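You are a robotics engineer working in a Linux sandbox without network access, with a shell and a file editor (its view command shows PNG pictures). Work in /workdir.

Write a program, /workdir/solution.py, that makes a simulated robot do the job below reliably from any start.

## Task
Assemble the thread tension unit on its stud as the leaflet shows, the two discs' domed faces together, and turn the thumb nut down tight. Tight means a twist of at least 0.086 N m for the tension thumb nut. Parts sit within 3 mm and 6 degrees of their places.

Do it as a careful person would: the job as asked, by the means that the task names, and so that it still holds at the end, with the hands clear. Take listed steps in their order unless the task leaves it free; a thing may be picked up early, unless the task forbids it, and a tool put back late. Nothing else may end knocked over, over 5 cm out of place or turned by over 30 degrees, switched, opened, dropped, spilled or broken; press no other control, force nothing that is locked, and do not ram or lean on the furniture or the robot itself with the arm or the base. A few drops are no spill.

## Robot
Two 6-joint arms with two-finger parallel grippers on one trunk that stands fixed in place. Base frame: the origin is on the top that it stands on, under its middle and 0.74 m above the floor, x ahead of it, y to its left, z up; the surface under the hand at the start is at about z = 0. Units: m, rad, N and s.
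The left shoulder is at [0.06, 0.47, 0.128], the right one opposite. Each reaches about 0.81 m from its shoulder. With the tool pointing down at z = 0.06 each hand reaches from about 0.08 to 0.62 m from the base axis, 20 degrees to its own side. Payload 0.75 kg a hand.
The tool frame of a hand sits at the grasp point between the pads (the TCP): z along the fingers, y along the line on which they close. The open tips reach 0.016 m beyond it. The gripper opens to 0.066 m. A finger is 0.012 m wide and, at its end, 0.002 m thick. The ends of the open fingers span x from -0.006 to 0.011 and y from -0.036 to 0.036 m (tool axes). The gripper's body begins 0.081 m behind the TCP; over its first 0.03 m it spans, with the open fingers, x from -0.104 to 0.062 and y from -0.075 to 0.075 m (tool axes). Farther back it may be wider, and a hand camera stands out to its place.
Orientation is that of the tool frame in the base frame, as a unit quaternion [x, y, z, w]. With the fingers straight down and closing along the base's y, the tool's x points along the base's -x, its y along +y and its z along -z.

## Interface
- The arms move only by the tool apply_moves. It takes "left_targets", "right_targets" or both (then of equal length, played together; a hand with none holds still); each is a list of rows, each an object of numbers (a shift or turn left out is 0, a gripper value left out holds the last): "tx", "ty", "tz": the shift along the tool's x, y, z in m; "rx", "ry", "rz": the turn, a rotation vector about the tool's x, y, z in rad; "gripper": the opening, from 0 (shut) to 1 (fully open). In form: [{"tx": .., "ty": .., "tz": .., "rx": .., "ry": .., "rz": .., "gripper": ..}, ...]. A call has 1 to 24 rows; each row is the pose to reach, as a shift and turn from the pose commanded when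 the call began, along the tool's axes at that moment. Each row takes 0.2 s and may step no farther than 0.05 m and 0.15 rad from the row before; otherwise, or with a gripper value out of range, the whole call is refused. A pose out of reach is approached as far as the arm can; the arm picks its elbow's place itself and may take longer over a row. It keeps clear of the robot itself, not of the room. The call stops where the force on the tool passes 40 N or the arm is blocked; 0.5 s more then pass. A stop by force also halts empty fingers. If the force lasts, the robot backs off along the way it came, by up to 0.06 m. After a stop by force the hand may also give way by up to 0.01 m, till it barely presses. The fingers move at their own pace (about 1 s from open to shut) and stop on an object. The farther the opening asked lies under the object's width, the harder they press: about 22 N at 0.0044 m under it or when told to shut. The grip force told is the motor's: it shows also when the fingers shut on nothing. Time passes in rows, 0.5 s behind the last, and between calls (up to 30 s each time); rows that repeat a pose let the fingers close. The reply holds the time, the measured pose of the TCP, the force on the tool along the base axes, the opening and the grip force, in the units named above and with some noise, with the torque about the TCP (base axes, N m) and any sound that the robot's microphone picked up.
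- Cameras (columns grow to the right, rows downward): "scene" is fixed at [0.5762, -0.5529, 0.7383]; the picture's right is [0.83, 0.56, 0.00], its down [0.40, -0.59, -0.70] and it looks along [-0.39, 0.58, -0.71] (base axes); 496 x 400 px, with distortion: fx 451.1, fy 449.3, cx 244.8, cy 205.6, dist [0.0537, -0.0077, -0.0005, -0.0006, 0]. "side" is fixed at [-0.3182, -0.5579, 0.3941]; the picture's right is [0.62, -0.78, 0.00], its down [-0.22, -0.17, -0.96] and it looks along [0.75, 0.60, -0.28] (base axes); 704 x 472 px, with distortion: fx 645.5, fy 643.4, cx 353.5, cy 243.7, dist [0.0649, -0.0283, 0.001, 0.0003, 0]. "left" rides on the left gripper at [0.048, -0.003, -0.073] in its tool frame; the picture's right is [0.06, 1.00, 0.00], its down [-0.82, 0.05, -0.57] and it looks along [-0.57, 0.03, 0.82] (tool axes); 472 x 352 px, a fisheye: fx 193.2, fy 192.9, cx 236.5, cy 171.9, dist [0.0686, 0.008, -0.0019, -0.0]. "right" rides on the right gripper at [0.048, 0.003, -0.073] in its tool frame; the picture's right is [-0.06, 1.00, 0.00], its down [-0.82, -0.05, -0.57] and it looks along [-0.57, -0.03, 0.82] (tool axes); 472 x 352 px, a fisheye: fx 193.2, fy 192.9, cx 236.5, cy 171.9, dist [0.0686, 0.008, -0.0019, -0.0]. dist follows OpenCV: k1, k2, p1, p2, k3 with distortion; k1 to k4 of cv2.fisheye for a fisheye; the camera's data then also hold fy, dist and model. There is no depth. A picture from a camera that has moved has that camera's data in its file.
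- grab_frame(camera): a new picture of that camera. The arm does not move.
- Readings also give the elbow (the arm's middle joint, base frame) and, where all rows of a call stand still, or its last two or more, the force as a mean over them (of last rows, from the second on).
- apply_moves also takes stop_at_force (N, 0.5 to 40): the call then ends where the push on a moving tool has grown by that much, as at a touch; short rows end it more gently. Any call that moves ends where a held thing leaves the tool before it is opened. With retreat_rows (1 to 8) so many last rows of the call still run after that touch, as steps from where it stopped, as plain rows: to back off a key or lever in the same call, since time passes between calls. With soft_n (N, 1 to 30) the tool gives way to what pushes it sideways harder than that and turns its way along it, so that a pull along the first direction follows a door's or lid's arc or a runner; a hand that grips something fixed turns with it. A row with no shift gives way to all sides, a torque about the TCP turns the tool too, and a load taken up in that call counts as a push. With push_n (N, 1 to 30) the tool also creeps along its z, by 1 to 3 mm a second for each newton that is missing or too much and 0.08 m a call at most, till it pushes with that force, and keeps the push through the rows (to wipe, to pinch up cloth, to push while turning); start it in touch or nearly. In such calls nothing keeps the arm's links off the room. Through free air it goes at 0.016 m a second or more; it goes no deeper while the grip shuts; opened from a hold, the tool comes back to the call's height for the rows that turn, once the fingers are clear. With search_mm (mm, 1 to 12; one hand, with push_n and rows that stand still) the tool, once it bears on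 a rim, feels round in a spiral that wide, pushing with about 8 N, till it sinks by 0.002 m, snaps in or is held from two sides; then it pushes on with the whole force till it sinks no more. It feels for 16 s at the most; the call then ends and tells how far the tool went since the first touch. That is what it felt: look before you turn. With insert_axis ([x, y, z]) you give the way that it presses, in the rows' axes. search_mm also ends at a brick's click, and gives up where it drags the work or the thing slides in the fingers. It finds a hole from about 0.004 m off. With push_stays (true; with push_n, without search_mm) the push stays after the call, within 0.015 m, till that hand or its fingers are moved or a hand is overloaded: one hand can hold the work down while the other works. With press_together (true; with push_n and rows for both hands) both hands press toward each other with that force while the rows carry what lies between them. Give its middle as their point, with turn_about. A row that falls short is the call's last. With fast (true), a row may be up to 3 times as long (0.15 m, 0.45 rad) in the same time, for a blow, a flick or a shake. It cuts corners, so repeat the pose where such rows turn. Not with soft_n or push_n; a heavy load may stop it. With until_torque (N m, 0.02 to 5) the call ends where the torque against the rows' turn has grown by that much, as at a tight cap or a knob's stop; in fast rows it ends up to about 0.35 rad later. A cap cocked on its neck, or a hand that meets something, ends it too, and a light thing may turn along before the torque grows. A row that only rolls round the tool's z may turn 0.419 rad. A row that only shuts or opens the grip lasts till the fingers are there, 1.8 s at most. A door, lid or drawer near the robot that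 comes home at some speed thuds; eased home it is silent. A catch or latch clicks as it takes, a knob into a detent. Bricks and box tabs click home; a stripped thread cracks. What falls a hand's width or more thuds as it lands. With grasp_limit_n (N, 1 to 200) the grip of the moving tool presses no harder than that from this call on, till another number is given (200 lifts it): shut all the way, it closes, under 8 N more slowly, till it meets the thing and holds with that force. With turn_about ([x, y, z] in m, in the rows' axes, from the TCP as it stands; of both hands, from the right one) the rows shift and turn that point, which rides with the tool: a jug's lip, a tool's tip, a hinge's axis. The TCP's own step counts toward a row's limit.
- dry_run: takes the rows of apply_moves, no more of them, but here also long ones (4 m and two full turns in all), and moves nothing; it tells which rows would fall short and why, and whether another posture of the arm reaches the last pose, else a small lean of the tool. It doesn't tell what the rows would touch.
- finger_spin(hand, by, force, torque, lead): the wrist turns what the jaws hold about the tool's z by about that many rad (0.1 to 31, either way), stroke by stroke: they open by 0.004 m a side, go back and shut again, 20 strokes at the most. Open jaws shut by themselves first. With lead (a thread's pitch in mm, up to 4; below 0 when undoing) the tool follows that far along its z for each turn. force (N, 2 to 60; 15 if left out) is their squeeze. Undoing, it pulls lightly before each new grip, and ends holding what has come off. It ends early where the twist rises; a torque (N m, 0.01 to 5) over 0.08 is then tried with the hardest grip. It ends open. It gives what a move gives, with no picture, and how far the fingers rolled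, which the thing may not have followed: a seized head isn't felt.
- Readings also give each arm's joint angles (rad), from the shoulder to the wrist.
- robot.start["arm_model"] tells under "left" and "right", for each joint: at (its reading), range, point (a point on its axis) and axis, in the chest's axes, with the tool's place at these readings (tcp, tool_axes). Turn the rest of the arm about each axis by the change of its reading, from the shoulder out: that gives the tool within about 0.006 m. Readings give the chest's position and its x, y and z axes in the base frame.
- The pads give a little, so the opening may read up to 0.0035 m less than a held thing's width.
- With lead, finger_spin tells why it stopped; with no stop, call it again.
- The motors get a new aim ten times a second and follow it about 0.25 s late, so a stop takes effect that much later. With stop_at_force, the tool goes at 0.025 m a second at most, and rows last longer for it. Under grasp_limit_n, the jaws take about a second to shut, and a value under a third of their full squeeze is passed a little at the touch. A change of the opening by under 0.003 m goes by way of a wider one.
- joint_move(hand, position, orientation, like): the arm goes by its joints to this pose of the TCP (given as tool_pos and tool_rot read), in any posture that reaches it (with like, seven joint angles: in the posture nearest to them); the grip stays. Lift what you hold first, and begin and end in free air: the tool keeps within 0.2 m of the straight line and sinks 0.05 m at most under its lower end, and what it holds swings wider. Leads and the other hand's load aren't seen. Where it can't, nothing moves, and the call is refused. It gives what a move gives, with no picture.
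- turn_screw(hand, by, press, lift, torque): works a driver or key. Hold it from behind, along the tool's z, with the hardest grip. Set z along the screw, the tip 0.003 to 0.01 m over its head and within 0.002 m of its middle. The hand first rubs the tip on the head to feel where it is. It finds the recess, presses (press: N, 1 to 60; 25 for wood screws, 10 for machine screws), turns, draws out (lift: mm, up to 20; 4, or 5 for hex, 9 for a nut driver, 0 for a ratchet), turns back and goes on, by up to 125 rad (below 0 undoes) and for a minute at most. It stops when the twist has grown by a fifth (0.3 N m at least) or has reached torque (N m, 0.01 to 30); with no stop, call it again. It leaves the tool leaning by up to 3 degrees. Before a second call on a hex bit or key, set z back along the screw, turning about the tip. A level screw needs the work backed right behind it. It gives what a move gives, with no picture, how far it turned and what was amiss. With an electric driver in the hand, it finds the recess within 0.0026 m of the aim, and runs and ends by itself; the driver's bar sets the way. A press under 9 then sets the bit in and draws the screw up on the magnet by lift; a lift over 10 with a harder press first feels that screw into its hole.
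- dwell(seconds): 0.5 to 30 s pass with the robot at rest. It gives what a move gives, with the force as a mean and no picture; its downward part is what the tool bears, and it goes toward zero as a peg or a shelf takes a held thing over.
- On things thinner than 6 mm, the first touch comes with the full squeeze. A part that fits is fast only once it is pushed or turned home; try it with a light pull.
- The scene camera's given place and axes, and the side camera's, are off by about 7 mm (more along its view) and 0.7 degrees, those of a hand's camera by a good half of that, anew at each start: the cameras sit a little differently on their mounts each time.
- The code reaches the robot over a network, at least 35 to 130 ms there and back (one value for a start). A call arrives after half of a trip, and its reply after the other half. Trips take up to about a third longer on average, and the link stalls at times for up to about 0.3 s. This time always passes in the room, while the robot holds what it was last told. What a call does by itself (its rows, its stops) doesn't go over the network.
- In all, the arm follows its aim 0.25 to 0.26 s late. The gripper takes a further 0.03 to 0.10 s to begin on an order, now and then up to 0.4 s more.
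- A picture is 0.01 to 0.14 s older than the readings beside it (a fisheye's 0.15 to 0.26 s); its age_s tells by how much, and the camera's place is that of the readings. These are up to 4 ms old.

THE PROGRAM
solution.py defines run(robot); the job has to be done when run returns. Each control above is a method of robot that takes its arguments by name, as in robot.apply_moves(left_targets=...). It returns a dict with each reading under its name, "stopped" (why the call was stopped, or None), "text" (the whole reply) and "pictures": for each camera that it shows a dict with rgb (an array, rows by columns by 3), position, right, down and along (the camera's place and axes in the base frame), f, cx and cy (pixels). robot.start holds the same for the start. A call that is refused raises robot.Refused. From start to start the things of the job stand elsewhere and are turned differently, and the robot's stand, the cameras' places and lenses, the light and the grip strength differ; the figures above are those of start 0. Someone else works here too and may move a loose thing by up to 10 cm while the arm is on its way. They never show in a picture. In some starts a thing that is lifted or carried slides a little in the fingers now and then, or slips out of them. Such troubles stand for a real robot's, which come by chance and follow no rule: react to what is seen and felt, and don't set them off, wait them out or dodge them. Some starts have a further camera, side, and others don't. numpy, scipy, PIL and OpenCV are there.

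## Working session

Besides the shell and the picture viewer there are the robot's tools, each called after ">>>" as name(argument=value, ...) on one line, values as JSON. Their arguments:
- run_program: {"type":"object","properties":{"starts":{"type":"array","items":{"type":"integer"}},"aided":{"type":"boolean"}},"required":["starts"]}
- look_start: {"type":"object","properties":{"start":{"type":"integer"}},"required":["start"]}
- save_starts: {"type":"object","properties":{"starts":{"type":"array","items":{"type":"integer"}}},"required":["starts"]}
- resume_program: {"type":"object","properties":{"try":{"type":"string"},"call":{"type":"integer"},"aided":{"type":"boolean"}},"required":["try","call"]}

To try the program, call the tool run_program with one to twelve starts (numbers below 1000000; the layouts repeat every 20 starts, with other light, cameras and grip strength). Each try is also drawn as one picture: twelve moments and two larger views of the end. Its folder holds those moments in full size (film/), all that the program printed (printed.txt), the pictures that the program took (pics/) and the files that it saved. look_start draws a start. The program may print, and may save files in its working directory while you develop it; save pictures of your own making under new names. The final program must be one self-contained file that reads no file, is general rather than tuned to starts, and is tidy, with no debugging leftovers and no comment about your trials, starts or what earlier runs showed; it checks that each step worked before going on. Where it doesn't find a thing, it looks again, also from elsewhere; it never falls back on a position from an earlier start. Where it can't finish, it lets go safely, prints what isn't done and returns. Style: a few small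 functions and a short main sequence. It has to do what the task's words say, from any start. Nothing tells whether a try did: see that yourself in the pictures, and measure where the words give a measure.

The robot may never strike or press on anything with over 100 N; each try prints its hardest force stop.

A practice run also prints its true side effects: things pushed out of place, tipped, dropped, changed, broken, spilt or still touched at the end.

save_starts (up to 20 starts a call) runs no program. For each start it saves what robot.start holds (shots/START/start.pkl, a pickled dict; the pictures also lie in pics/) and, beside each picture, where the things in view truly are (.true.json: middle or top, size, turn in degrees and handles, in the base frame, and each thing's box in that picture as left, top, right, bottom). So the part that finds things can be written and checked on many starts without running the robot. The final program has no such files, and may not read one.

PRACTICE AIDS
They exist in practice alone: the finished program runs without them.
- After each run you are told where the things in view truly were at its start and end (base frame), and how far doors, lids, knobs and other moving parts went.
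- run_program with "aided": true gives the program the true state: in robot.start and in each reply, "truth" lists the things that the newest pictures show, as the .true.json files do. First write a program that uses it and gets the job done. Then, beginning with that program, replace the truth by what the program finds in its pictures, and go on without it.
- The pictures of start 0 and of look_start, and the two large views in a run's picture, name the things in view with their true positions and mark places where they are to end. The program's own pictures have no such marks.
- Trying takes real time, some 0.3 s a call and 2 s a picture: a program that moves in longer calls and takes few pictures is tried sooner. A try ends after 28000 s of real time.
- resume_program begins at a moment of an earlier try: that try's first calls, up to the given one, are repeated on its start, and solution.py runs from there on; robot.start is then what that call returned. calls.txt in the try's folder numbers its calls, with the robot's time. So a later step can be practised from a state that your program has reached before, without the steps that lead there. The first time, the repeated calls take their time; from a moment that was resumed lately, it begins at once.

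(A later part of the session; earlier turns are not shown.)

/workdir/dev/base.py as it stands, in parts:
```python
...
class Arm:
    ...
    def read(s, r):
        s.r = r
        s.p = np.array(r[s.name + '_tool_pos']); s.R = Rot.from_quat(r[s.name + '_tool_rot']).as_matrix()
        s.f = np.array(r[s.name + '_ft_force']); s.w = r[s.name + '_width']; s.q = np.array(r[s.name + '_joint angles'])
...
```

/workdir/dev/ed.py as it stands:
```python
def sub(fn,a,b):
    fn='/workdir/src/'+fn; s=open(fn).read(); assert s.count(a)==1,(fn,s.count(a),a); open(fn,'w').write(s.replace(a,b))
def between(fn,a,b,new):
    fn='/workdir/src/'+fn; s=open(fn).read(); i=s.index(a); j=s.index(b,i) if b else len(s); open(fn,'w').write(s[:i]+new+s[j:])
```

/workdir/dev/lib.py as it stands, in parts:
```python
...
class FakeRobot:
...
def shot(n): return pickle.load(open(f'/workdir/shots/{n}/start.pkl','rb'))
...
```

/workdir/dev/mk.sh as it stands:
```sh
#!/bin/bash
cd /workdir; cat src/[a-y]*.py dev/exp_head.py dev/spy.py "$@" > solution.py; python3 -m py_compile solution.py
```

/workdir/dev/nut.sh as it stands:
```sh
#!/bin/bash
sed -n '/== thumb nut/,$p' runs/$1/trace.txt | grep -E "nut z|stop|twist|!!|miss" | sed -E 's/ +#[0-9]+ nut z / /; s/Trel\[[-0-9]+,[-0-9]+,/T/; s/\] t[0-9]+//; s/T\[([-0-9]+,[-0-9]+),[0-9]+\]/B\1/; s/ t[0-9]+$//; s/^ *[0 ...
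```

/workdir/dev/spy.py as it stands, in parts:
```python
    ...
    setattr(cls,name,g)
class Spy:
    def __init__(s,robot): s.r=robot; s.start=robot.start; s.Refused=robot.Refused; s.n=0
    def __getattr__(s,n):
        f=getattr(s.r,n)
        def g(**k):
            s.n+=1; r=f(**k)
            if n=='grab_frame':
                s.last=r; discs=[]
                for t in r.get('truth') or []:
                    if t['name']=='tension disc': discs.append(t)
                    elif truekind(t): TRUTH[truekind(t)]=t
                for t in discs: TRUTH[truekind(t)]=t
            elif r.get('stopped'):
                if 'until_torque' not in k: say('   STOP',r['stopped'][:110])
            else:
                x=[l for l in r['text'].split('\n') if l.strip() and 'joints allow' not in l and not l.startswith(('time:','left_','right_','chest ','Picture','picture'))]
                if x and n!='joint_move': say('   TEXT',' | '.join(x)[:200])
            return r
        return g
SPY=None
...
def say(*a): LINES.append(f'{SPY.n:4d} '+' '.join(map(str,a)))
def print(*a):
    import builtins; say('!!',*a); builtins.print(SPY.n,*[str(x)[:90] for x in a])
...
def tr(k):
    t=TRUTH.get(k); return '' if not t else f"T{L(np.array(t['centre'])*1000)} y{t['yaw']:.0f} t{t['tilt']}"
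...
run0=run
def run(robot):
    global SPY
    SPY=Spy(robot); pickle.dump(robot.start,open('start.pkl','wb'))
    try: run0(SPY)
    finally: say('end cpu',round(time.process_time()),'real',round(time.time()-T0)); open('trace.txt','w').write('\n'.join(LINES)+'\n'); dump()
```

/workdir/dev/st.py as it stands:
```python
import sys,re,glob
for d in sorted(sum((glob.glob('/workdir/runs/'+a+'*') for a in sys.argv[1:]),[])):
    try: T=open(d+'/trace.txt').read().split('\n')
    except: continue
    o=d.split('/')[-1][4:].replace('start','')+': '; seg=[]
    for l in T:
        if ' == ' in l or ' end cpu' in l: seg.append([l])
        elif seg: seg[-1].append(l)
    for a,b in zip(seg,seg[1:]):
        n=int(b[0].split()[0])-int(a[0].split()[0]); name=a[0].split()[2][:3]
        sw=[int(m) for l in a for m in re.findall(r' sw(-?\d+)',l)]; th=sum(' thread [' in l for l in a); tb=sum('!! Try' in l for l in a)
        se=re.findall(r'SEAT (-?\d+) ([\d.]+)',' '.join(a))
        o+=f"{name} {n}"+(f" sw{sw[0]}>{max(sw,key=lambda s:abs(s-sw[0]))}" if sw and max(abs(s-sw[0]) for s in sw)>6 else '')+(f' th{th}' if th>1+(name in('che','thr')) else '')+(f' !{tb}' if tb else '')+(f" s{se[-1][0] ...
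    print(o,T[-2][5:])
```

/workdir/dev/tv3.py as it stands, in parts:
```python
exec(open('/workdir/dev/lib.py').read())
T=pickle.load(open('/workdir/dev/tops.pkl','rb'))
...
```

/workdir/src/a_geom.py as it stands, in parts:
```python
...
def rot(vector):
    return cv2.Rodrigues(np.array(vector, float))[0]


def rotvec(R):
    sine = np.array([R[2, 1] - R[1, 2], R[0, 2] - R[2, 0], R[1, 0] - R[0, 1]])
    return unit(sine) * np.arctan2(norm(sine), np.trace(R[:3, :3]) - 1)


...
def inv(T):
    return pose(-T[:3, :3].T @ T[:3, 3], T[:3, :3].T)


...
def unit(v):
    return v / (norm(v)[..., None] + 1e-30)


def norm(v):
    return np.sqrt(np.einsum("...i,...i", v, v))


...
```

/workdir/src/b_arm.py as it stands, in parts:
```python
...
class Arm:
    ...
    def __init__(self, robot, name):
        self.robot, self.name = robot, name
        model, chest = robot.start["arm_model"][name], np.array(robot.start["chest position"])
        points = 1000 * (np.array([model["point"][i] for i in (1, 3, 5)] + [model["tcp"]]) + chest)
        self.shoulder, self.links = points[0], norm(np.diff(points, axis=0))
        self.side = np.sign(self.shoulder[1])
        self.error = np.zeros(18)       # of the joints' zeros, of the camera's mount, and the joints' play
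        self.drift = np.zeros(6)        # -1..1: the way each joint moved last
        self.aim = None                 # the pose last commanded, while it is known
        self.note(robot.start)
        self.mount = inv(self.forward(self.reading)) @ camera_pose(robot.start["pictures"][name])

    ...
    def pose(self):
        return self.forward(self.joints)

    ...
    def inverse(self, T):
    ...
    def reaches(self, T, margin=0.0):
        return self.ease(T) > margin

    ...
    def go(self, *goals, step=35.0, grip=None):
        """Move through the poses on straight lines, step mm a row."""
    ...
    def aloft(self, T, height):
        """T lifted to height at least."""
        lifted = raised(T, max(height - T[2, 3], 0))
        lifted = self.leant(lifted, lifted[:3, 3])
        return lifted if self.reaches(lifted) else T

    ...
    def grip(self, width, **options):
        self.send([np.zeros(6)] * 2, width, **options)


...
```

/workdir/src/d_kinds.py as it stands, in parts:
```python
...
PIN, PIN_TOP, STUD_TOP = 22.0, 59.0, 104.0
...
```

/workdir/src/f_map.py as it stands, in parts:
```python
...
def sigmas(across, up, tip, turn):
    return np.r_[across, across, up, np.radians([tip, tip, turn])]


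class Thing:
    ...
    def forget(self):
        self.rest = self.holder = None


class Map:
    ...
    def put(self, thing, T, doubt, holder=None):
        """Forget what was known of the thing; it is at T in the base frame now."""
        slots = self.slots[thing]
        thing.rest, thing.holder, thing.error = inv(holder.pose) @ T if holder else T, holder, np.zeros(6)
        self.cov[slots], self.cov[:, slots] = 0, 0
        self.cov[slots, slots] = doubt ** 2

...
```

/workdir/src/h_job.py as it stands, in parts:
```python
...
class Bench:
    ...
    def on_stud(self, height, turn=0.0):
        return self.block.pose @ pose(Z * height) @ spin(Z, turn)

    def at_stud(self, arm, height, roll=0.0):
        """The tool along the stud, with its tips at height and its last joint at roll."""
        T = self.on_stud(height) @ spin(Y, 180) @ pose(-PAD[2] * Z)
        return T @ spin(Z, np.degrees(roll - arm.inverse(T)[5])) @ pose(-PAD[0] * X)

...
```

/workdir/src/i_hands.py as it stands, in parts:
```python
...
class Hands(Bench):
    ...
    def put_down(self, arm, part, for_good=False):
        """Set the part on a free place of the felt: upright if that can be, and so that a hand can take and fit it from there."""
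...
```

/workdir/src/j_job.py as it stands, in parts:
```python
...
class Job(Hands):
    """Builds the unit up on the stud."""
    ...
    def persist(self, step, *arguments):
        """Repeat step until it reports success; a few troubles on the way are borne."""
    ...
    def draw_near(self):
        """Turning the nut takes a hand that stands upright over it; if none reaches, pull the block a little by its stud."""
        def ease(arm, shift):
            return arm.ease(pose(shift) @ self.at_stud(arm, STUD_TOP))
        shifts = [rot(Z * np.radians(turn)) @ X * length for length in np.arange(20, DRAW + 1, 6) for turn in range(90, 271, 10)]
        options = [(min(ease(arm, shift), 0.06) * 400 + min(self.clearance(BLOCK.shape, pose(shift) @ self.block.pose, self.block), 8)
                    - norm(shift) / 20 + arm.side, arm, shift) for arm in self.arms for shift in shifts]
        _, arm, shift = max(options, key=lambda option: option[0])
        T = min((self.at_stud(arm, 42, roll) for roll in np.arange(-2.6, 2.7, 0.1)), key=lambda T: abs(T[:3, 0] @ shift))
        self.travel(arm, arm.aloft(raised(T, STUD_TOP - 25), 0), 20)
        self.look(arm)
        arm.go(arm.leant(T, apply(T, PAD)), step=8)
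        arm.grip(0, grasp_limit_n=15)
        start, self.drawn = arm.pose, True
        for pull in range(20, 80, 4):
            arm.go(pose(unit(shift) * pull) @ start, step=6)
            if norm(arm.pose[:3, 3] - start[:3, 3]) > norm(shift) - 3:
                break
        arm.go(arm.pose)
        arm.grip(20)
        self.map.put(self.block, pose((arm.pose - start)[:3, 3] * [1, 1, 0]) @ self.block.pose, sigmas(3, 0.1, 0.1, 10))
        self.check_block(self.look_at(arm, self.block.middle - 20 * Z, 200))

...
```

```bash
cd /workdir; for d in 022_start11 023_start10 025_start13 025_start4; do echo "== $d"; grep -B4 -A14 "slipped out" runs/$d/trace.txt | grep -v "STOP\|stopped in" | cut -c1-150 | head -16; done
```

```text
== 022_start11
  70   pick left x0 lean 40 turn -90 tool t40 > #30 w24.4
  87    #31 advance [-0.2,0.1,21.5] sw39 s82 w24.4 at t1 T[381,306,44] y-112 t0
  89 !! Trying again: the spring barrel has slipped out of the fingers.
 120 survey: 19 spots; block [208,-221,12] y8 t0 T[208,-216,64] y8 t0 cpu 29
 130   #49 exam [412,296] spring barrel [411,294,22] t0 T[399,305,21] y-114 t0 | sprin 60 0.76; beehi 6 0.48;
 132   pick left x0 lean 40 turn -90 tool t40 > #52 w24.3
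 145    #53 advance [0.1,0.1,21.6] sw39 s85 w24.3 at t1 T[398,304,44] y-114 t0
 148    #54 fit    [0.1,0.1,21.6] sw37 s78 rel[-1.5,-0.1,142.0] t6 Trel[-2,2,145] t4
 150    #55 thread [0.1,0.1,21.6] sw37 s80 rel[-0.3,0.8,110.3] t2 Trel[-1,3,113] t1 ~2
 159    #56 sink   [0.1,0.1,21.6] sw37 s83 rel[-0.0,-0.2,100.7] t2 Trel[-1,1,103] t1
 162       miss left [-1,0,-9] rise<fit q [-1.4,1.1,0.4,0.3,1.0,2.8]
 168       miss left [0,0,-8] rise<travel q [-1.4,1.1,0.4,0.1,1.0,-0.1]
 171   #58 SEAT 31 0.75 best 39 0.74 [0,0,31] y0 t4 Trel[0,0,31] t0 want 31 T[208,-216,64] y8 t0
 171 == check spring cpu 39 real 267
 172       miss left [-1,0,-9] rise<travel q [-1.5,0.9,0.8,0.6,0.7,-1.2]
 183   #61 exam [276,198] check spring [284,196,27] t0 T[274,205,25] y0 t0 | check 34 0.67; upper -11 0.31;
== 023_start10
 402   pick right x0 lean 0 turn 60 tool t0 > #116 w19.5
 410    #117 bring  [3.5,-0.1,16.0] sw-1 s73 w19.4 at t1 T[201,-231,45] y-132 t0
 413 !! Trying again: the beehive spring has slipped out of the fingers.
 444 survey: 10 spots; block [234,45,12] y-131 t0 T[240,44,64] y-131 t0 cpu 164
 453   #135 exam [218,-68] beehive spring [218,-67,19] t0 T[223,-69,19] y-149 t0 | beehi 19 0.62; stop  11 0.53;
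 455   pick right x0 lean 0 turn 75 tool t0 > #138 w19.4
 463    #139 bring  [3.9,0.1,14.9] sw-2 s75 w19.4 at t2 T[222,-68,43] y-149 t0
 465    #140 fit    [4.0,0.1,15.0] sw-2 s76 rel[-0.4,1.1,142.7] t1 Trel[-1,1,141] t2
 471    #141 thread [4.1,0.1,15.0] sw-3 s76 rel[0.3,-0.5,109.9] t1 Trel[-1,-1,109] t3
 479    #142 sink   [4.1,0.1,15.0] sw-3 s69 rel[-0.2,0.3,99.3] t2 Trel[-1,1,98] t2
 489   #144 SEAT 16 0.64 best 22 0.72 [1,0,64] y-0 t4 Trel[0,0,63] t0 want 63 T[240,44,64] y-131 t0
 489 == stop washer cpu 176 real 1087
 500   #147 exam [260,-298] stop washer [261,-298,22] t0 T[265,-300,23] y-90 t0 | stop  27 0.70; thumb -15 0.27;
 502   pick right x0 lean 0 turn 45 tool t0 > #150 w16.9
 511    #151 bring  [2.7,-0.2,13.9] sw-0 s70 w16.9 at t0 T[266,-299,50] y-90 t0
 513    #152 fit    [2.8,-0.2,14.0] sw-0 s70 rel[-0.7,-0.2,146.6] t1 Trel[1,-1,148] t1
== 025_start13
 552   pick right x0 lean 0 turn 60 tool t0 > #159 w23.7
 563    #160 bring  [3.6,-0.1,17.9] sw1 s80 w23.7 at t0 T[256,-4,39] y49 t1
 566 !! Trying again: the thumb nut has slipped out of the fingers.
 597 survey: 9 spots; block [343,-48,12] y100 t0 T[341,-48,64] y100 t0 cpu 185
 606   #178 exam [258,-2] thumb nut [258,-3,19] t0 T[255,-2,19] y48 t0 | thumb 56 0.80;
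 608   pick right x0 lean 0 turn 60 tool t0 > #181 w23.6
 617    #182 bring  [3.3,0.0,17.9] sw0 s80 w23.6 at t1 T[255,-2,40] y48 t0
 619    #183 fit    [3.7,0.1,22.9] sw-1 s80 rel[-0.7,-0.7,131.2] t1 Trel[-1,-1,130] t2
 621    #184 thread [3.8,0.0,22.9] sw-1 s79 rel[-0.3,0.1,109.1] t0 Trel[0,0,108] t2 ~-1
 630    #185 sink   [3.5,0.0,22.9] sw1 s81 rel[-0.1,0.1,100.0] t1 Trel[0,0,100] t0
 637   #187 SEAT 43 0.75 best 43 0.75 [0,0,99] y-0 t0 Trel[0,0,100] t0 want 93 T[341,-48,64] y100 t0
 640   #188 nut z 96.0 s80 Trel[0,0,100] t0 y87 T[341,-48,64] y100 t0
 647   #189 nut z 98.5 s77 Trel[0,0,98] t0 y-89 T[341,-48,64] y100 t0
 656   #190 nut z 98.6 s87 Trel[0,0,98] t0 y93 T[341,-48,64] y100 t0
 662   #191 nut z 98.2 s83 Trel[0,0,98] t0 y-87 T[341,-48,64] y100 t0
 671   #192 nut z 97.8 s82 Trel[0,0,98] t0 y97 T[341,-48,64] y100 t0
== 025_start4
 413   pick right x0 lean 10 turn 30 tool t10 > #113 w18.9
 421    #114 bring  [5.2,0.2,15.2] sw-11 s78 w18.9 at t1 T[420,-297,42] y102 t0
 424 !! Trying again: the beehive spring has slipped out of the fingers.
 431   #117 SEAT 3 0.42 best 6 0.49 [1,-2,63] y-0 t2 Trel[-73,6,1] t111 want 63 T[379,22,64] y-80 t0
 431 !! Trying again: the beehive spring is not on the stud.
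 463 survey: 10 spots; block [379,25,12] y-80 t0 T[379,22,64] y-80 t0 cpu 143
 473   #134 exam [372,94] beehive spring [371,97,20] t109 T[372,95,20] y-55 t111 | beehi/ 17 0.66; stop / 11 0.61;
 474   pick left x0 lean 60 turn -30 tool t49 > #137 w19.2
 493    #138 bring  [1.8,-0.2,11.6] sw60 s72 w19.2 at t111 T[372,93,42] y-56 t110
 499   put down [280,-2,12] y120 t0
 501   pick left x0 lean 0 turn -180 tool t0 > #141 w19.5
 511    #142 bring  [3.2,-0.1,15.9] sw-1 s60 w19.5 at t1 T[279,-2,39] y-72 t0
 513    #143 fit    [3.2,-0.1,15.9] sw-2 s71 rel[-0.5,0.2,139.9] t1 Trel[-2,0,139] t1
 518    #144 thread [3.2,-0.0,15.9] sw-2 s75 rel[-0.8,0.5,109.3] t1 Trel[-2,0,109] t2
 526    #145 sink   [3.1,-0.0,16.0] sw-3 s74 rel[0.2,0.5,99.8] t1 Trel[-1,0,99] t1
 536   #147 SEAT 16 0.64 best 18 0.67 [0,0,63] y0 t2 Trel[0,0,63] t0 want 63 T[380,21,64] y-81 t0
```

```bash
cd /workdir; python3 - <<'EOF'
s=open('dev/spy.py').read()
s=s.replace("            s.n+=1; r=f(**k)\n","            if time.process_time()>CAP[0] or s.n>CAP[1]: raise Capped()\n            s.n+=1; r=f(**k)\n")
s=s.replace("class Spy:","CAP=[600,1700]\nclass Capped(BaseException): pass\nclass Spy:")
s=s.replace("    try: run0(SPY)\n","    try: run0(SPY)\n    except Capped: print('capped')\n")
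open('dev/spy.py','w').write(s)
EOF
dev/mk.sh
```

```text
(no output)
```

>>> run_program(starts=[225,226,235,237,231,230], aided=true)

```text
start 225: the program ran to its end; ended at 1598 s after 735 calls; force stops 0; side effects: none; picture: runs/028_start225/film.png
truly, at the start (base frame, m): tension stud block middle [0.449, 0.012, 0.064], turned -94.0 degrees; spring barrel middle [0.213, 0.188, 0.021], turned -152.0 degrees; check spring middle [0.274, 0.205, 0.025], turned 0.0 degrees; thread guard middle [0.2, 0.323, 0.019], turned -61.0 degrees; tension disc middle [0.355, 0.14, 0.023], turned -90.0 degrees; tension disc middle [0.355, 0.22, 0.023], turned -90.0 degrees; release washer middle [0.265, -0.145, 0.023], turned -90.0 degrees; beehive spring middle [0.165, 0.063, 0.007], turned 130.0 degrees; stop washer middle [0.265, -0.3, 0.023], turned -90.0 degrees; numbered dial middle [0.355, -0.16, 0.018], turned -90.0 degrees; tension thumb nut middle [0.436, -0.142, 0.019], turned -86.0 degrees; tension unit board middle [0.35, -0.01, 0.014], turned -90.0 degrees; tension unit leaflet middle [0.609, 0.078, 0.133], turned -90.0 degrees; red t-shirt middle [0.315, 0.526, 0.036]
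truly, at the end (base frame, m): tension stud block middle [0.42, 0.048, 0.064], turned -100.0 degrees; spring barrel middle [0.419, 0.049, 0.052], turned 168.0 degrees; check spring middle [0.418, 0.039, 0.057], turned -99.0 degrees; thread guard middle [0.418, 0.041, 0.067], turned -100.0 degrees; tension disc middle [0.42, 0.049, 0.065], turned 170.0 degrees; tension disc middle [0.42, 0.049, 0.069], turned -145.0 degrees; release washer middle [0.42, 0.048, 0.073], turned -80.0 degrees; beehive spring middle [0.42, 0.049, 0.082], turned -34.0 degrees; stop washer middle [0.42, 0.049, 0.091], turned 129.0 degrees; numbered dial middle [0.419, 0.048, 0.099], turned -70.0 degrees; tension thumb nut middle [0.42, 0.048, 0.112], turned -102.0 degrees; red t-shirt middle [0.315, 0.526, 0.036]; blue shorts middle [0.296, -0.545, 0.031]; cream mending basket middle [0.31, 0.524, 0.03], turned -90.0 degrees; grey mending basket middle [0.31, -0.544, 0.03], turned -90.0 degrees; folded red t-shirt middle [0.065, 0.7, 0.031], turned -89.0 degrees
733 The tension unit is assembled and the thumb nut is tight.

start 226: the program ran to its end; ended at 1800 s after 906 calls; force stops 0; side effects: none; picture: runs/028_start226/film.png
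truly, at the start (base frame, m): tension stud block middle [0.424, -0.005, 0.064], turned -92.0 degrees; spring barrel middle [0.169, -0.157, 0.01], turned -160.0 degrees; check spring middle [0.274, 0.205, 0.025], turned 0.0 degrees; thread guard middle [0.154, 0.086, 0.007], turned 32.0 degrees; tension disc middle [0.355, 0.14, 0.023], turned -90.0 degrees; tension disc middle [0.355, 0.22, 0.023], turned -90.0 degrees; release washer middle [0.265, -0.145, 0.023], turned -90.0 degrees; beehive spring middle [0.266, 0.072, 0.019], turned -137.0 degrees; stop washer middle [0.265, -0.3, 0.023], turned -90.0 degrees; numbered dial middle [0.355, -0.16, 0.018], turned -90.0 degrees; tension thumb nut middle [0.248, -0.058, 0.019], turned -171.0 degrees; tension unit board middle [0.35, -0.01, 0.014], turned -90.0 degrees; tension unit leaflet middle [0.617, 0.013, 0.133], turned -88.0 degrees; blue shorts middle [0.296, -0.545, 0.031]
truly, at the end (base frame, m): tension stud block middle [0.406, 0.037, 0.064], turned -98.0 degrees; spring barrel middle [0.405, 0.037, 0.052], turned -21.0 degrees; check spring middle [0.404, 0.028, 0.057], turned -99.0 degrees; thread guard middle [0.405, 0.029, 0.067], turned -100.0 degrees; tension disc middle [0.406, 0.037, 0.065], turned -132.0 degrees; tension disc middle [0.406, 0.037, 0.069], turned -140.0 degrees; release washer middle [0.406, 0.037, 0.073], turned -69.0 degrees; beehive spring middle [0.405, 0.037, 0.082], turned 180.0 degrees; stop washer middle [0.406, 0.036, 0.091], turned 26.0 degrees; numbered dial middle [0.406, 0.036, 0.099], turned -167.0 degrees; tension thumb nut middle [0.406, 0.037, 0.112], turned 145.0 degrees; red t-shirt middle [0.315, 0.525, 0.036]; blue shorts middle [0.296, -0.545, 0.031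]; cream mending basket middle [0.31, 0.524, 0.03], turned -90.0 degrees; grey mending basket middle [0.31, -0.544, 0.03], turned -90.0 degrees; folded red t-shirt middle [0.065, 0.7, 0.031], turned -89.0 degrees
772 Trying again: the thumb nut is not between the fingers.
904 The tension unit is assembled and the thumb nut is tight.

start 235: the program ran to its end; ended at 1707 s after 863 calls; force stops 1, the hardest at 40 N; side effects: none; picture: runs/028_start235/film.png
truly, at the start (base frame, m): tension stud block middle [0.408, -0.01, 0.064], turned -109.0 degrees; spring barrel middle [0.283, 0.162, 0.021], turned -151.0 degrees; check spring middle [0.274, 0.205, 0.025], turned 0.0 degrees; thread guard middle [0.115, 0.012, 0.007], turned 178.0 degrees; tension disc middle [0.355, 0.14, 0.023], turned -90.0 degrees; tension disc middle [0.355, 0.22, 0.023], turned -90.0 degrees; release washer middle [0.265, -0.145, 0.023], turned -90.0 degrees; beehive spring middle [0.172, -0.267, 0.007], turned -175.0 degrees; stop washer middle [0.265, -0.3, 0.023], turned -90.0 degrees; numbered dial middle [0.355, -0.16, 0.018], turned -90.0 degrees; tension thumb nut middle [0.147, -0.212, 0.007], turned 112.0 degrees; tension unit board middle [0.35, -0.01, 0.014], turned -90.0 degrees; tension unit leaflet middle [0.62, 0.028, 0.133], turned -91.0 degrees; blue shorts middle [0.296, -0.545, 0.031]; grey mending basket middle [0.31, -0.544, 0.03], turned -90.0 degrees
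truly, at the end (base frame, m): tension stud block middle [0.387, 0.026, 0.064], turned -114.0 degrees; spring barrel middle [0.387, 0.026, 0.052], turned 154.0 degrees; check spring middle [0.383, 0.018, 0.057], turned -116.0 degrees; thread guard middle [0.384, 0.02, 0.067], turned -115.0 degrees; tension disc middle [0.387, 0.026, 0.065], turned -146.0 degrees; tension disc middle [0.387, 0.026, 0.069], turned -154.0 degrees; release washer middle [0.387, 0.026, 0.073], turned -84.0 degrees; beehive spring middle [0.387, 0.026, 0.082], turned -19.0 degrees; stop washer middle [0.387, 0.026, 0.091], turned -76.0 degrees; numbered dial middle [0.387, 0.026, 0.099], turned -77.0 degrees; tension thumb nut middle [0.387, 0.026, 0.112], turned 54.0 degrees; red t-shirt middle [0.315, 0.526, 0.036]; blue shorts middle [0.296, -0.545, 0.031]; cream mending basket middle [0.31, 0.524, 0.03], turned -90.0 degrees; grey mending basket middle [0.31, -0.544, 0.03], turned -90.0 degrees; folded red t-shirt middle [0.065, 0.7, 0.031], turned -89.0 degrees
451 Trying again: the beehive spring is not in the fingers.
809 Trying again: the thumb nut is not between the fingers.
861 The tension unit is assembled and the thumb nut is tight.

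start 237: the program ran to its end; ended at 1884 s after 830 calls; force stops 0; side effects: none; picture: runs/028_start237/film.png
truly, at the start (base frame, m): tension stud block middle [0.345, -0.033, 0.064], turned -12.0 degrees; spring barrel middle [0.453, 0.235, 0.021], turned -87.0 degrees; check spring middle [0.274, 0.205, 0.025], turned 0.0 degrees; thread guard middle [0.188, 0.271, 0.014], turned -103.0 degrees; tension disc middle [0.355, 0.14, 0.023], turned -90.0 degrees; tension disc middle [0.355, 0.22, 0.023], turned -90.0 degrees; release washer middle [0.265, -0.145, 0.023], turned -90.0 degrees; beehive spring middle [0.222, -0.294, 0.019], turned 57.0 degrees; stop washer middle [0.265, -0.3, 0.023], turned -90.0 degrees; numbered dial middle [0.355, -0.16, 0.018], turned -90.0 degrees; tension thumb nut middle [0.199, -0.096, 0.019], turned -145.0 degrees; tension unit board middle [0.35, -0.01, 0.014], turned -90.0 degrees; tension unit leaflet middle [0.617, -0.001, 0.133], turned -91.0 degrees; blue shorts middle [0.296, -0.545, 0.031]; grey mending basket middle [0.31, -0.544, 0.03], turned -90.0 degrees
truly, at the end (base frame, m): tension stud block middle [0.345, -0.034, 0.064], turned -13.0 degrees; spring barrel middle [0.345, -0.034, 0.052], turned -70.0 degrees; check spring middle [0.355, -0.036, 0.057], turned -13.0 degrees; thread guard middle [0.353, -0.036, 0.067], turned -14.0 degrees; tension disc middle [0.345, -0.034, 0.065], turned -63.0 degrees; tension disc middle [0.345, -0.034, 0.069], turned -63.0 degrees; release washer middle [0.345, -0.033, 0.073], turned -163.0 degrees; beehive spring middle [0.345, -0.034, 0.082], turned 4.0 degrees; stop washer middle [0.345, -0.034, 0.091], turned -144.0 degrees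; numbered dial middle [0.345, -0.034, 0.099], turned -144.0 degrees; tension thumb nut middle [0.345, -0.034, 0.112], turned 161.0 degrees; red t-shirt middle [0.315, 0.525, 0.036]; blue shorts middle [0.296, -0.545, 0.031]; cream mending basket middle [0.31, 0.524, 0.03], turned -90.0 degrees; grey mending basket middle [0.31, -0.544, 0.03], turned -90.0 degrees; folded red t-shirt middle [0.065, 0.7, 0.031], turned -89.0 degrees
828 The tension unit is assembled and the thumb nut is tight.

start 231: the program ran to its end; ended at 1649 s after 799 calls; force stops 0; side effects: none; picture: runs/028_start231/film.png
truly, at the start (base frame, m): tension stud block middle [0.208, -0.216, 0.064], turned 8.0 degrees; spring barrel middle [0.381, 0.307, 0.021], turned -112.0 degrees; check spring middle [0.274, 0.205, 0.025], turned 0.0 degrees; thread guard middle [0.112, 0.052, 0.007], turned -34.0 degrees; tension disc middle [0.355, 0.14, 0.023], turned -90.0 degrees; tension disc middle [0.355, 0.22, 0.023], turned -90.0 degrees; release washer middle [0.265, -0.145, 0.023], turned -90.0 degrees; beehive spring middle [0.416, -0.237, 0.019], turned -60.0 degrees; stop washer middle [0.265, -0.3, 0.023], turned -90.0 degrees; numbered dial middle [0.355, -0.16, 0.018], turned -90.0 degrees; tension thumb nut middle [0.327, 0.072, 0.019], turned 163.0 degrees; tension unit board middle [0.35, -0.01, 0.014], turned -90.0 degrees; tension unit leaflet middle [0.611, 0.013, 0.133], turned -89.0 degrees; blue shorts middle [0.296, -0.545, 0.031]; grey mending basket middle [0.31, -0.544, 0.03], turned -90.0 degrees
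truly, at the end (base frame, m): tension stud block middle [0.208, -0.216, 0.064], turned 5.0 degrees; spring barrel middle [0.208, -0.216, 0.052], turned 164.0 degrees; check spring middle [0.217, -0.215, 0.057], turned 5.0 degrees; thread guard middle [0.215, -0.216, 0.067], turned 5.0 degrees; tension disc middle [0.208, -0.216, 0.065], turned 112.0 degrees; tension disc middle [0.208, -0.216, 0.069], turned -159.0 degrees; release washer middle [0.208, -0.216, 0.073], turned -143.0 degrees; beehive spring middle [0.208, -0.216, 0.082], turned -86.0 degrees; stop washer middle [0.208, -0.216, 0.091], turned -135.0 degrees; numbered dial middle [0.208, -0.216, 0.099], turned -126.0 degrees; tension thumb nut middle [0.208, -0.216, 0.112], turned 23.0 degrees; red t-shirt middle [0.315, 0.526, 0.036]; blue shorts middle [0.296, -0.545, 0.031]; cream mending basket middle [0.31, 0.524, 0.03], turned -90.0 degrees; grey mending basket middle [0.31, -0.544, 0.03], turned -90.0 degrees; folded red t-shirt middle [0.065, 0.7, 0.031], turned -89.0 degrees
143 Trying again: the check spring is not where it was.
797 The tension unit is assembled and the thumb nut is tight.

start 230: the program ran to its end; ended at 1696 s after 784 calls; force stops 0; side effects: none; picture: runs/028_start230/film.png
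truly, at the start (base frame, m): tension stud block middle [0.24, 0.044, 0.064], turned -131.0 degrees; spring barrel middle [0.368, -0.066, 0.021], turned -89.0 degrees; check spring middle [0.274, 0.205, 0.025], turned 0.0 degrees; thread guard middle [0.339, 0.285, 0.019], turned -140.0 degrees; tension disc middle [0.355, 0.14, 0.023], turned -90.0 degrees; tension disc middle [0.355, 0.22, 0.023], turned -90.0 degrees; release washer middle [0.265, -0.145, 0.023], turned -90.0 degrees; beehive spring middle [0.197, -0.231, 0.019], turned -134.0 degrees; stop washer middle [0.265, -0.3, 0.023], turned -90.0 degrees; numbered dial middle [0.355, -0.16, 0.018], turned -90.0 degrees; tension thumb nut middle [0.185, -0.166, 0.009], turned 81.0 degrees; tension unit board middle [0.35, -0.01, 0.014], turned -90.0 degrees; tension unit leaflet middle [0.605, -0.01, 0.133], turned -90.0 degrees; blue shorts middle [0.296, -0.545, 0.031]; grey mending basket middle [0.31, -0.544, 0.03], turned -90.0 degrees
truly, at the end (base frame, m): tension stud block middle [0.238, 0.045, 0.064], turned -133.0 degrees; spring barrel middle [0.238, 0.045, 0.052], turned -162.0 degrees; check spring middle [0.232, 0.038, 0.057], turned -132.0 degrees; thread guard middle [0.233, 0.039, 0.067], turned -133.0 degrees; tension disc middle [0.238, 0.045, 0.065], turned -173.0 degrees; tension disc middle [0.238, 0.045, 0.069], turned -173.0 degrees; release washer middle [0.238, 0.045, 0.073], turned -102.0 degrees; beehive spring middle [0.238, 0.045, 0.082], turned -150.0 degrees; stop washer middle [0.238, 0.045, 0.091], turned -83.0 degrees; numbered dial middle [0.238, 0.045, 0.099], turned -83.0 degrees; tension thumb nut middle [0.238, 0.045, 0.112], turned -92.0 degrees; red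 t-shirt middle [0.315, 0.526, 0.036]; blue shorts middle [0.296, -0.545, 0.031]; cream mending basket middle [0.31, 0.524, 0.03], turned -90.0 degrees; grey mending basket middle [0.31, -0.544, 0.03], turned -90.0 degrees; folded red t-shirt middle [0.065, 0.7, 0.031], turned -89.0 degrees
782 The tension unit is assembled and the thumb nut is tight.
```

```bash
cd /workdir; python3 dev/st.py 028; for s in 225 226 235; do grep -h drawn runs/028_start$s/trace.txt; dev/nut.sh 028_start$s 70; done; grep -B6 -A3 "STOP" runs/028_start235/trace.txt | cut -c1-160 | head -30
```

```text
225: cpu 82; spr 37 s23/64; che 80 s34/82; thr 68 s54/82; low 52 s0/00; upp 27 s62/87; rel 42 s21/78; bee 63 sw-179>15 s13/65; sto 44 sw21>10 s23/80; num 44 s48/81; thu 196 s38/73;  end cpu 164 real 1631
226: cpu 84; spr 77 sw140>-7 s25/65; che 78 th3 s24/70; thr 108 sw1>-7 th3 s37/70; low 50 s0/00; upp 38 s56/83; rel 33 s23/79; bee 44 s15/62; sto 53 s10/58; num 47 s53/80; thu 294 !1 s37/70;  end cpu 174 real 1790
230: cpu 60; spr 88 s24/67; che 82 s26/73; thr 64 s46/75; low 47 s0/00; upp 36 s68/93; rel 49 s28/84; bee 45 s16/64; sto 44 s13/64; num 49 s48/74; thu 220 sw30>44 s50/82;  end cpu 190 real 1662
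231: cpu 60; spr 47 s37/82; che 146 !1 s26/71; thr 78 s53/81; low 60 s0/00; upp 43 s35/73; rel 41 s29/80; bee 45 s22/72; sto 40 s21/78; num 45 s62/90; thu 194 s50/82;  end cpu 157 real 1709
235: cpu 75; spr 44 s15/55; che 82 s18/62; thr 93 s43/72; low 53 s0/00; upp 31 s49/78; rel 51 s23/83; bee 89 !1 s24/77; sto 45 s13/63; num 74 th4 s61/87; thu 226 !1 s31/66;  end cpu 168 real 1699
237: cpu 57; spr 37 s40/81; che 124 th3 s16/61; thr 193 s48/75; low 36 s0/00; upp 28 s65/89; rel 35 s26/79; bee 40 s18/67; sto 46 s17/71; num 42 s55/80; thu 192 s45/78;  end cpu 309 real 1868
  82 drawn [420,49,12] y-97 t0 T[423,49,64] y-97 t0
99.2 s68 T99 y-70 B423,49 y-97;99.0 s68 T98 y118 B423,49 y-97;98.6 s61 T98 y-59 B423,49 y-97;98.4 s67 T97 y132 B423,49 y-97;97.9 s66 T97 y-38 B423,49 y-97;97.1 s69 T96 y144 B422,49 y-97;97.0 s67 T96 y-35 B423,49 y-97;96.7 s62 T95 y163 B423,49 y-97;96.4 s66 T95 y-16 B423,49 y-97;96.1 s67 T94 y164 B423,49 y-97;96.0 s61 T94 y-15 B423,49 y-97;95.8 s68 T93 y165 B423,49 y-97;95.1 s69 T93 y-14 B423,49 y-97;stop;95.2 s62 T93 y-68 B423,49 y-97;twist 0.11;95.0 s71 T94 y-84 B422,49 y-98;twist 0.26;94.8 s72 T93 y-100 B421,49 y-99;twist 0.165;!! The tension unit is assembled and the thumb nut is tight.;
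  84 drawn [401,36,12] y-96 t0 T[407,36,64] y-97 t0
97.7 s68 T99 y171 B407,36 y-97;98.3 s67 T98 y4 B407,36 y-97;98.3 s73 T98 y-175 B407,36 y-97;97.9 s75 T97 y5 B407,36 y-97;stop;97.5 s68 T97 y-173 B407,36 y-97;97.0 s66 T96 y19 B407,36 y-97;96.2 s69 T96 y-154 B407,36 y-97;96.0 s67 T95 y27 B407,36 y-97;95.5 s64 T95 y-152 B407,36 y-97;miss left [1,-2,8] arrive<grip_nut q [-0.9,1.0,0.5,0.0,1.6,-1.6];95.0 s69 T94 y27 B407,36 y-97;stop;94.4 s66 T94 y-140 B407,36 y-97;!! Trying again: the thumb nut is not between the fingers.;94.4 s70 T94 y-147 B407,36 y-97;stop;93.7 s65 T93 y54 B408,36 y-97;twist 0.046;93.8 s61 T93 y37 B408,36 y-97;stop;93.8 s69 T93 y-8 B408,36 y-97;twist 0.024;93.8 s64 T93 y-16 B408,36 y-97;stop;93.6 s70 T93 y-40 B408,36 y-97;twist 0.028;93.5 s67 T94 y-57 B406,36 y-98;stop;92.9 s68 T94 y178 B406,36 y-98;twist 0.08;93.1 s59 T94 y162 B406,36 y-98;twist 0.167;93.1 s59 T94 y146 B406,36 y-98;twist 0.183;!! The tension unit is assembled and the thumb nut is tight.;
  75 drawn [386,22,12] y-113 t0 T[389,25,64] y-112 t0
TEXT stops so far: 1, the hardest at 40 N;TEXT stops so far: 1, the hardest at 40 N;TEXT stops so far: 1, the hardest at 40 N;TEXT stops so far: 1, the hardest at 40 N;TEXT stops so far: 1, the hardest at 40 N;TEXT stops so far: 1, the hardest at 40 N;TEXT stops so far: 1, the hardest at 40 N;TEXT stops so far: 1, the hardest at 40 N;TEXT stops so far: 1, the hardest at 40 N;TEXT stops so far: 1, the hardest at 40 N;TEXT stops so far: 1, the hardest at 40 N;TEXT stops so far: 1, the hardest at 40 N;TEXT stops so far: 1, the hardest at 40 N;TEXT stops so far: 1, the hardest at 40 N > #175 w23.5;TEXT stops so far: 1, the hardest at 40 N;TEXT stops so far: 1, the hardest at 40 N;TEXT stops so far: 1, the hardest at 40 N;TEXT stops so far: 1, the hardest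 at 40 N;TEXT stops so far: 1, the hardest at 40 N;TEXT stops so far: 1, the hardest at 40 N;TEXT stops so far: 1, the hardest at 40 N;TEXT stops so far: 1, the hardest at 40 N;TEXT stops so far: 1, the hardest at 40 N;TEXT stops so far: 1, the hardest at 40 N;TEXT stops so far: 1, the hardest at 40 N;TEXT stops so far: 1, the hardest at 40 N;TEXT stops so far: 1, the hardest at 40 N ~2;TEXT stops so far: 1, the hardest at 40 N;TEXT stops so far: 1, the hardest at 40 N;TEXT stops so far: 1, the hardest at 40 N;TEXT stops so far: 1, the hardest at 40 N;TEXT stops so far: 1, the hardest at 40 N;TEXT stops so far: 1, the hardest at 40 N;TEXT stops so far: 1, the hardest at 40 N;TEXT stops so far: 1, the hardest at 40 N;TEXT stops so far: 1, the hardest at 40 N;95.7 s69 T99 y97 B389,25 y-112;TEXT stops so far: 1, the hardest at 40 N;TEXT stops so far: 1, the hardest at 40 N;TEXT stops so far: 1, the hardest at 40 N;TEXT stops so far: 1, the hardest at 40 N;TEXT stops so far: 1, the hardest at 40 N;TEXT stops so far: 1, the hardest at 40 N;TEXT stops so far: 1, the hardest at 40 N;TEXT stops so far: 1, the hardest at 40 N;TEXT stops so far: 1, the hardest at 40 N;TEXT stops so far: 1, the hardest at 40 N;98.8 s71 T98 y-75 B389,25 y-112;TEXT stops so far: 1, the hardest at 40 N;TEXT stops so far: 1, the hardest at 40 N;TEXT stops so far: 1, the hardest at 40 N;TEXT stops so far: 1, the hardest at 40 N;TEXT stops so far: 1, the hardest at 40 N;TEXT stops so far: 1, the hardest at 40 N;TEXT stops so far: 1, the hardest at 40 N;98.8 s68 T98 y115 B389,26 y-112;TEXT stops so far: 1, the hardest at 40 N;TEXT stops so far: 1, the hardest at 40 N;TEXT stops so far: 1, the hardest at 40 N;TEXT stops so far: 1, the hardest at 40 N;TEXT stops so far: 1, the hardest at 40 N;TEXT stops so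 far: 1, the hardest at 40 N;TEXT stops so far: 1, the hardest at 40 N;TEXT stops so far: 1, the hardest at 40 N;TEXT stops so far: 1, the hardest at 40 N;TEXT stops so far: 1, the hardest at 40 N;98.3 s67 T97 y-65 B389,26 y-112;TEXT stops so far: 1, the hardest at 40 N;TEXT stops so far: 1, the hardest at 40 N;TEXT stops so far: 1, the hardest at 40 N;
 412    #107 thread [3.8,0.0,13.4] sw-9 s78 rel[0.5,0.1,111.8] t0 Trel[1,-1,113] t1
 420    #108 sink   [3.8,0.0,13.4] sw-8 s89 rel[-0.8,-0.1,99.7] t1 Trel[0,-1,101] t2
 429   #110 SEAT 23 0.83 best 29 0.82 [0,0,59] y-0 t2 Trel[0,-1,59] t0 want 59 T[389,25,64] y-112 t0
 429 == beehive spring cpu 124 real 766
 439   #113 exam [166,-266] beehive spring [168,-267,7] t0 T[172,-267,7] y-175 t0 | beehi 23 0.67; stop  11 0.52;
 441   pick right x0 lean 10 turn 60 tool t10
 448    STOP stopped in row 2 (right hand): the force on the tool passed its limit at 40 N (the readings are from after the
 449    TEXT stops so far: 1, the hardest at 40 N
 451    TEXT stops so far: 1, the hardest at 40 N
 451 !! Trying again: the beehive spring is not in the fingers.
```

```bash
cd /workdir; sed -i "s/and 'joints allow' not in l/and 'joints allow' not in l and 'stops so far' not in l/" dev/spy.py; sed -i '/stops so far/d' runs/028_start235/trace.txt; sed -n '/== beehive/,/== stop/p' runs/028_start235/trace.txt | cut -c1-140; dev/nut.sh 028_start235 70; sed -n '444,451p' runs/028_start235/calls.txt | cut -c1-260
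```

```text
 429 == beehive spring cpu 124 real 766
 439   #113 exam [166,-266] beehive spring [168,-267,7] t0 T[172,-267,7] y-175 t0 | beehi 23 0.67; stop  11 0.52;
 441   pick right x0 lean 10 turn 60 tool t10
 448    STOP stopped in row 2 (right hand): the force on the tool passed its limit at 40 N (the readings are from after the
 451 !! Trying again: the beehive spring is not in the fingers.
 481 survey: 10 spots; block [387,23,12] y-113 t0 T[389,25,64] y-112 t0 cpu 130
 490   #133 exam [168,-264] beehive spring [168,-266,8] t0 T[172,-266,7] y-175 t0 | beehi 20 0.63; stop  14 0.57;
 492   pick right x0 lean 10 turn 90 tool t10
 500    #137 bring  [3.0,0.2,15.7] sw8 s81 w19.3 at t2 T[173,-265,32] y-175 t1
 503    #138 fit    [3.0,0.1,15.7] sw8 s75 rel[0.1,0.9,141.2] t3 Trel[0,0,140] t1
 505    #139 thread [3.0,0.1,15.7] sw8 s80 rel[-0.3,-0.3,109.3] t0 Trel[0,-1,107] t3
 508    #140 sink   [3.0,0.1,15.6] sw8 s74 rel[-0.1,0.2,99.5] t1 Trel[0,0,98] t4
 518   #142 SEAT 24 0.77 best 26 0.79 [0,0,63] y0 t3 Trel[0,0,63] t0 want 63 T[389,25,64] y-112 t0
 518 == stop washer cpu 136 real 894
95.7 s69 T99 y97 B389,25 y-112;98.8 s71 T98 y-75 B389,25 y-112;98.8 s68 T98 y115 B389,26 y-112;98.3 s67 T97 y-65 B389,26 y-112;98.1 s71 T97 y115 B389,26 y-112;97.3 s68 T96 y-64 B389,26 y-112;96.7 s62 T96 y115 B389,26 y-112;95.9 s65 T95 y-61 B389,26 y-112;95.7 s71 T95 y119 B389,26 y-112;95.2 s68 T94 y-52 B389,26 y-112;94.5 s69 T94 y139 B389,26 y-112;94.3 s75 T93 y-39 B389,26 y-112;93.6 s62 T93 y154 B389,26 y-112;!! Trying again: the thumb nut is not between the fingers.;92.9 s75 T93 y153 B389,26 y-112;stop;93.5 s71 T93 y87 B389,26 y-112;twist 0.1;93.5 s67 T93 y72 B389,26 y-112;twist 0.216;93.1 s70 T93 y58 B387,26 y-114;twist 0.228;!! The tension unit is assembled and the thumb nut is tight.;
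444 943.2 s grab_frame
445 944.4 s apply_moves
446 945.3 s apply_moves
447 945.3 s grab_frame
448 946.5 s apply_moves
449 947.6 s apply_moves
450 948.4 s joint_move
451 949.7 s apply_moves
```

```bash
cd /workdir; python3 dev/v4.py 028_start235 113-117 70 xo - a
```

```text
(no output)
```

View /workdir/v/a.png

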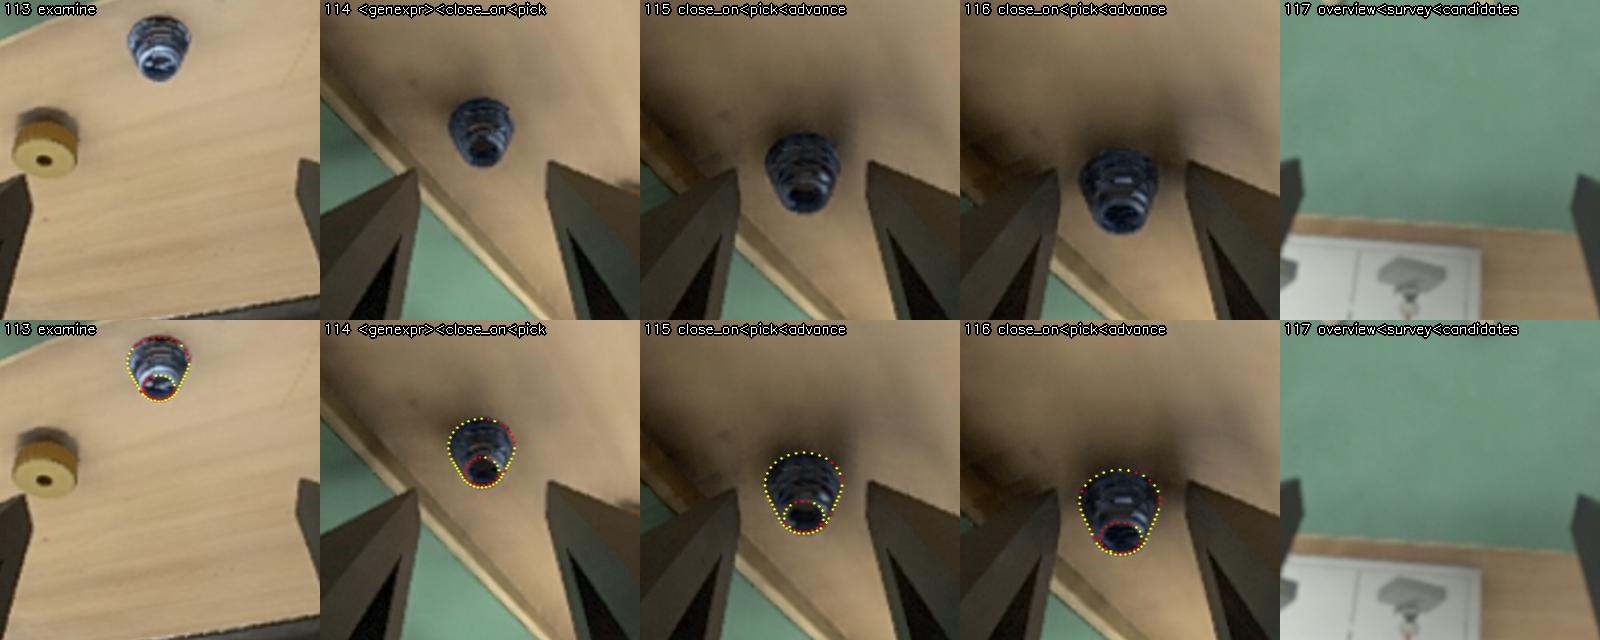

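```bash
cd /workdir; cat > /tmp/t.py <<'EOF'
exec(open('/workdir/dev/lib.py').read())
J=Job(FakeRobot(shot(5)))
for c in ((449,12),(424,-5),(408,-10)):
    o=[]
    for L in (0,30,35,38,41,44):
        A=J.arms[0]; d=unit(A.shoulder[:2]-c)
        J.map.put(J.block,pose((*(c+d*L),12)),sigmas(1,1,1,1))
        o.append((L,round(A.inverse(J.at_stud(A,STUD_TOP))[2],2),round(A.inverse(J.at_stud(A,99))[2],2)))
    print(c,o)
print(J.arms[0].links, [r for r in shot(5)['arm_model']['left']['range']])
EOF
python3 /tmp/t.py
```

```text
(449, 12) [(0, np.float64(0.0), np.float64(0.0)), (30, np.float64(0.0), np.float64(0.0)), (35, np.float64(0.12), np.float64(0.19)), (38, np.float64(0.23), np.float64(0.27)), (41, np.float64(0.3), np.float64(0.34)), (44, np.float64(0.36), np.float64(0.39))]
(424, -5) [(0, np.float64(0.0), np.float64(0.0)), (30, np.float64(0.0), np.float64(0.08)), (35, np.float64(0.22), np.float64(0.26)), (38, np.float64(0.29), np.float64(0.33)), (41, np.float64(0.35), np.float64(0.38)), (44, np.float64(0.4), np.float64(0.43))]
(408, -10) [(0, np.float64(0.0), np.float64(0.0)), (30, np.float64(0.23), np.float64(0.27)), (35, np.float64(0.34), np.float64(0.37)), (38, np.float64(0.39), np.float64(0.42)), (41, np.float64(0.44), np.float64(0.46)), (44, np.float64(0.48), np.float64(0.5))]
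[305.88 299.95 199.72] [[-3.05433, 3.05433], [-1.81514, 1.22173], [0.0, 0.0], [0.03491, 3.10669], [-3.05433, 3.05433], [-1.8326, 2.19911], [-3.05433, 3.05433]]
```

```bash
cd /workdir; cat > /tmp/e4.py <<'EOF'
exec(open('/workdir/dev/ed.py').read())
sub('j_job.py','range(20, 80, 4)','range(20, 80, 2)')
sub('j_job.py','> norm(shift) - 3:','> norm(shift) - 2.5:')
EOF
python3 /tmp/e4.py
cat > dev/lab.py <<'EOF'

# practice only: let parts fall, and see whether they are taken up again
CAP[:]=[520,1000]
class Ready(BaseException): pass
def fit(J,A,p,turn): raise Ready(A,turn)
Job.fit=fit
def run0(robot):
    J=Job(robot); J.persist(J.prepare)
    b=J.block.middle; rng=np.random.default_rng(int(abs(J.arms[0].error).sum()*1e6))
    order=list(rng.permutation(LAB))
    for i in order:
        p=J.parts[i]; n0=None
        for k in range(3):
            CAP[1]=min(SPY.n+270,1000)
            try: J.persist(J.advance,p); print('LAB',p.kind.name,'ended on stud'); break
            except Ready as r: A,turn=r.args
            except (Trouble,Capped) as e:
                print('LAB FAIL',p.kind.name,k,repr(e)[:40],tr(p.kind))
                if SPY.n>950 or time.process_time()>CAP[0]: return
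                CAP[1]=1100
                for q in J.parts:
                    if q.holder in J.arms: q.holder.grip(50); q.forget()
                if p.holder: p.forget()
                break
            if n0: say('LAB ok',p.kind.name,SPY.n-n0,'calls',tr(p.kind))
            if k==2: J.put_down(A,p,True); break
            s=rng.uniform(0.1,0.9); G=J.on_stud(STUD_TOP+35,turn)@inv(p.pose)@A.pose
            place=A.pose[:3,3]*(1-s)+G[:3,3]*s; place[2]=170
            R=rot(rotvec(G[:3,:3]@A.pose[:3,:3].T)*s)@A.pose[:3,:3]
            try: A.go(A.aloft(A.pose,170),A.aloft(pose(place,R if A.reaches(pose(place,R)) else A.pose[:3,:3]),0))
            except Trouble: pass
            A.grip(p.grip[2]+3); A.grip(0); say('  DROPPED',p.kind.name,'at',L(place)); n0=SPY.n
EOF
(cat dev/lab.py; echo "LAB=[1,1,6,8,9,0,5,7,3,2]") > /tmp/lab.py; sed -i 's/order=list(rng.permutation(LAB))/order=list(dict.fromkeys(rng.permutation(LAB)))/' dev/lab.py /tmp/lab.py; dev/mk.sh /tmp/lab.py
```

```text
(no output)
```

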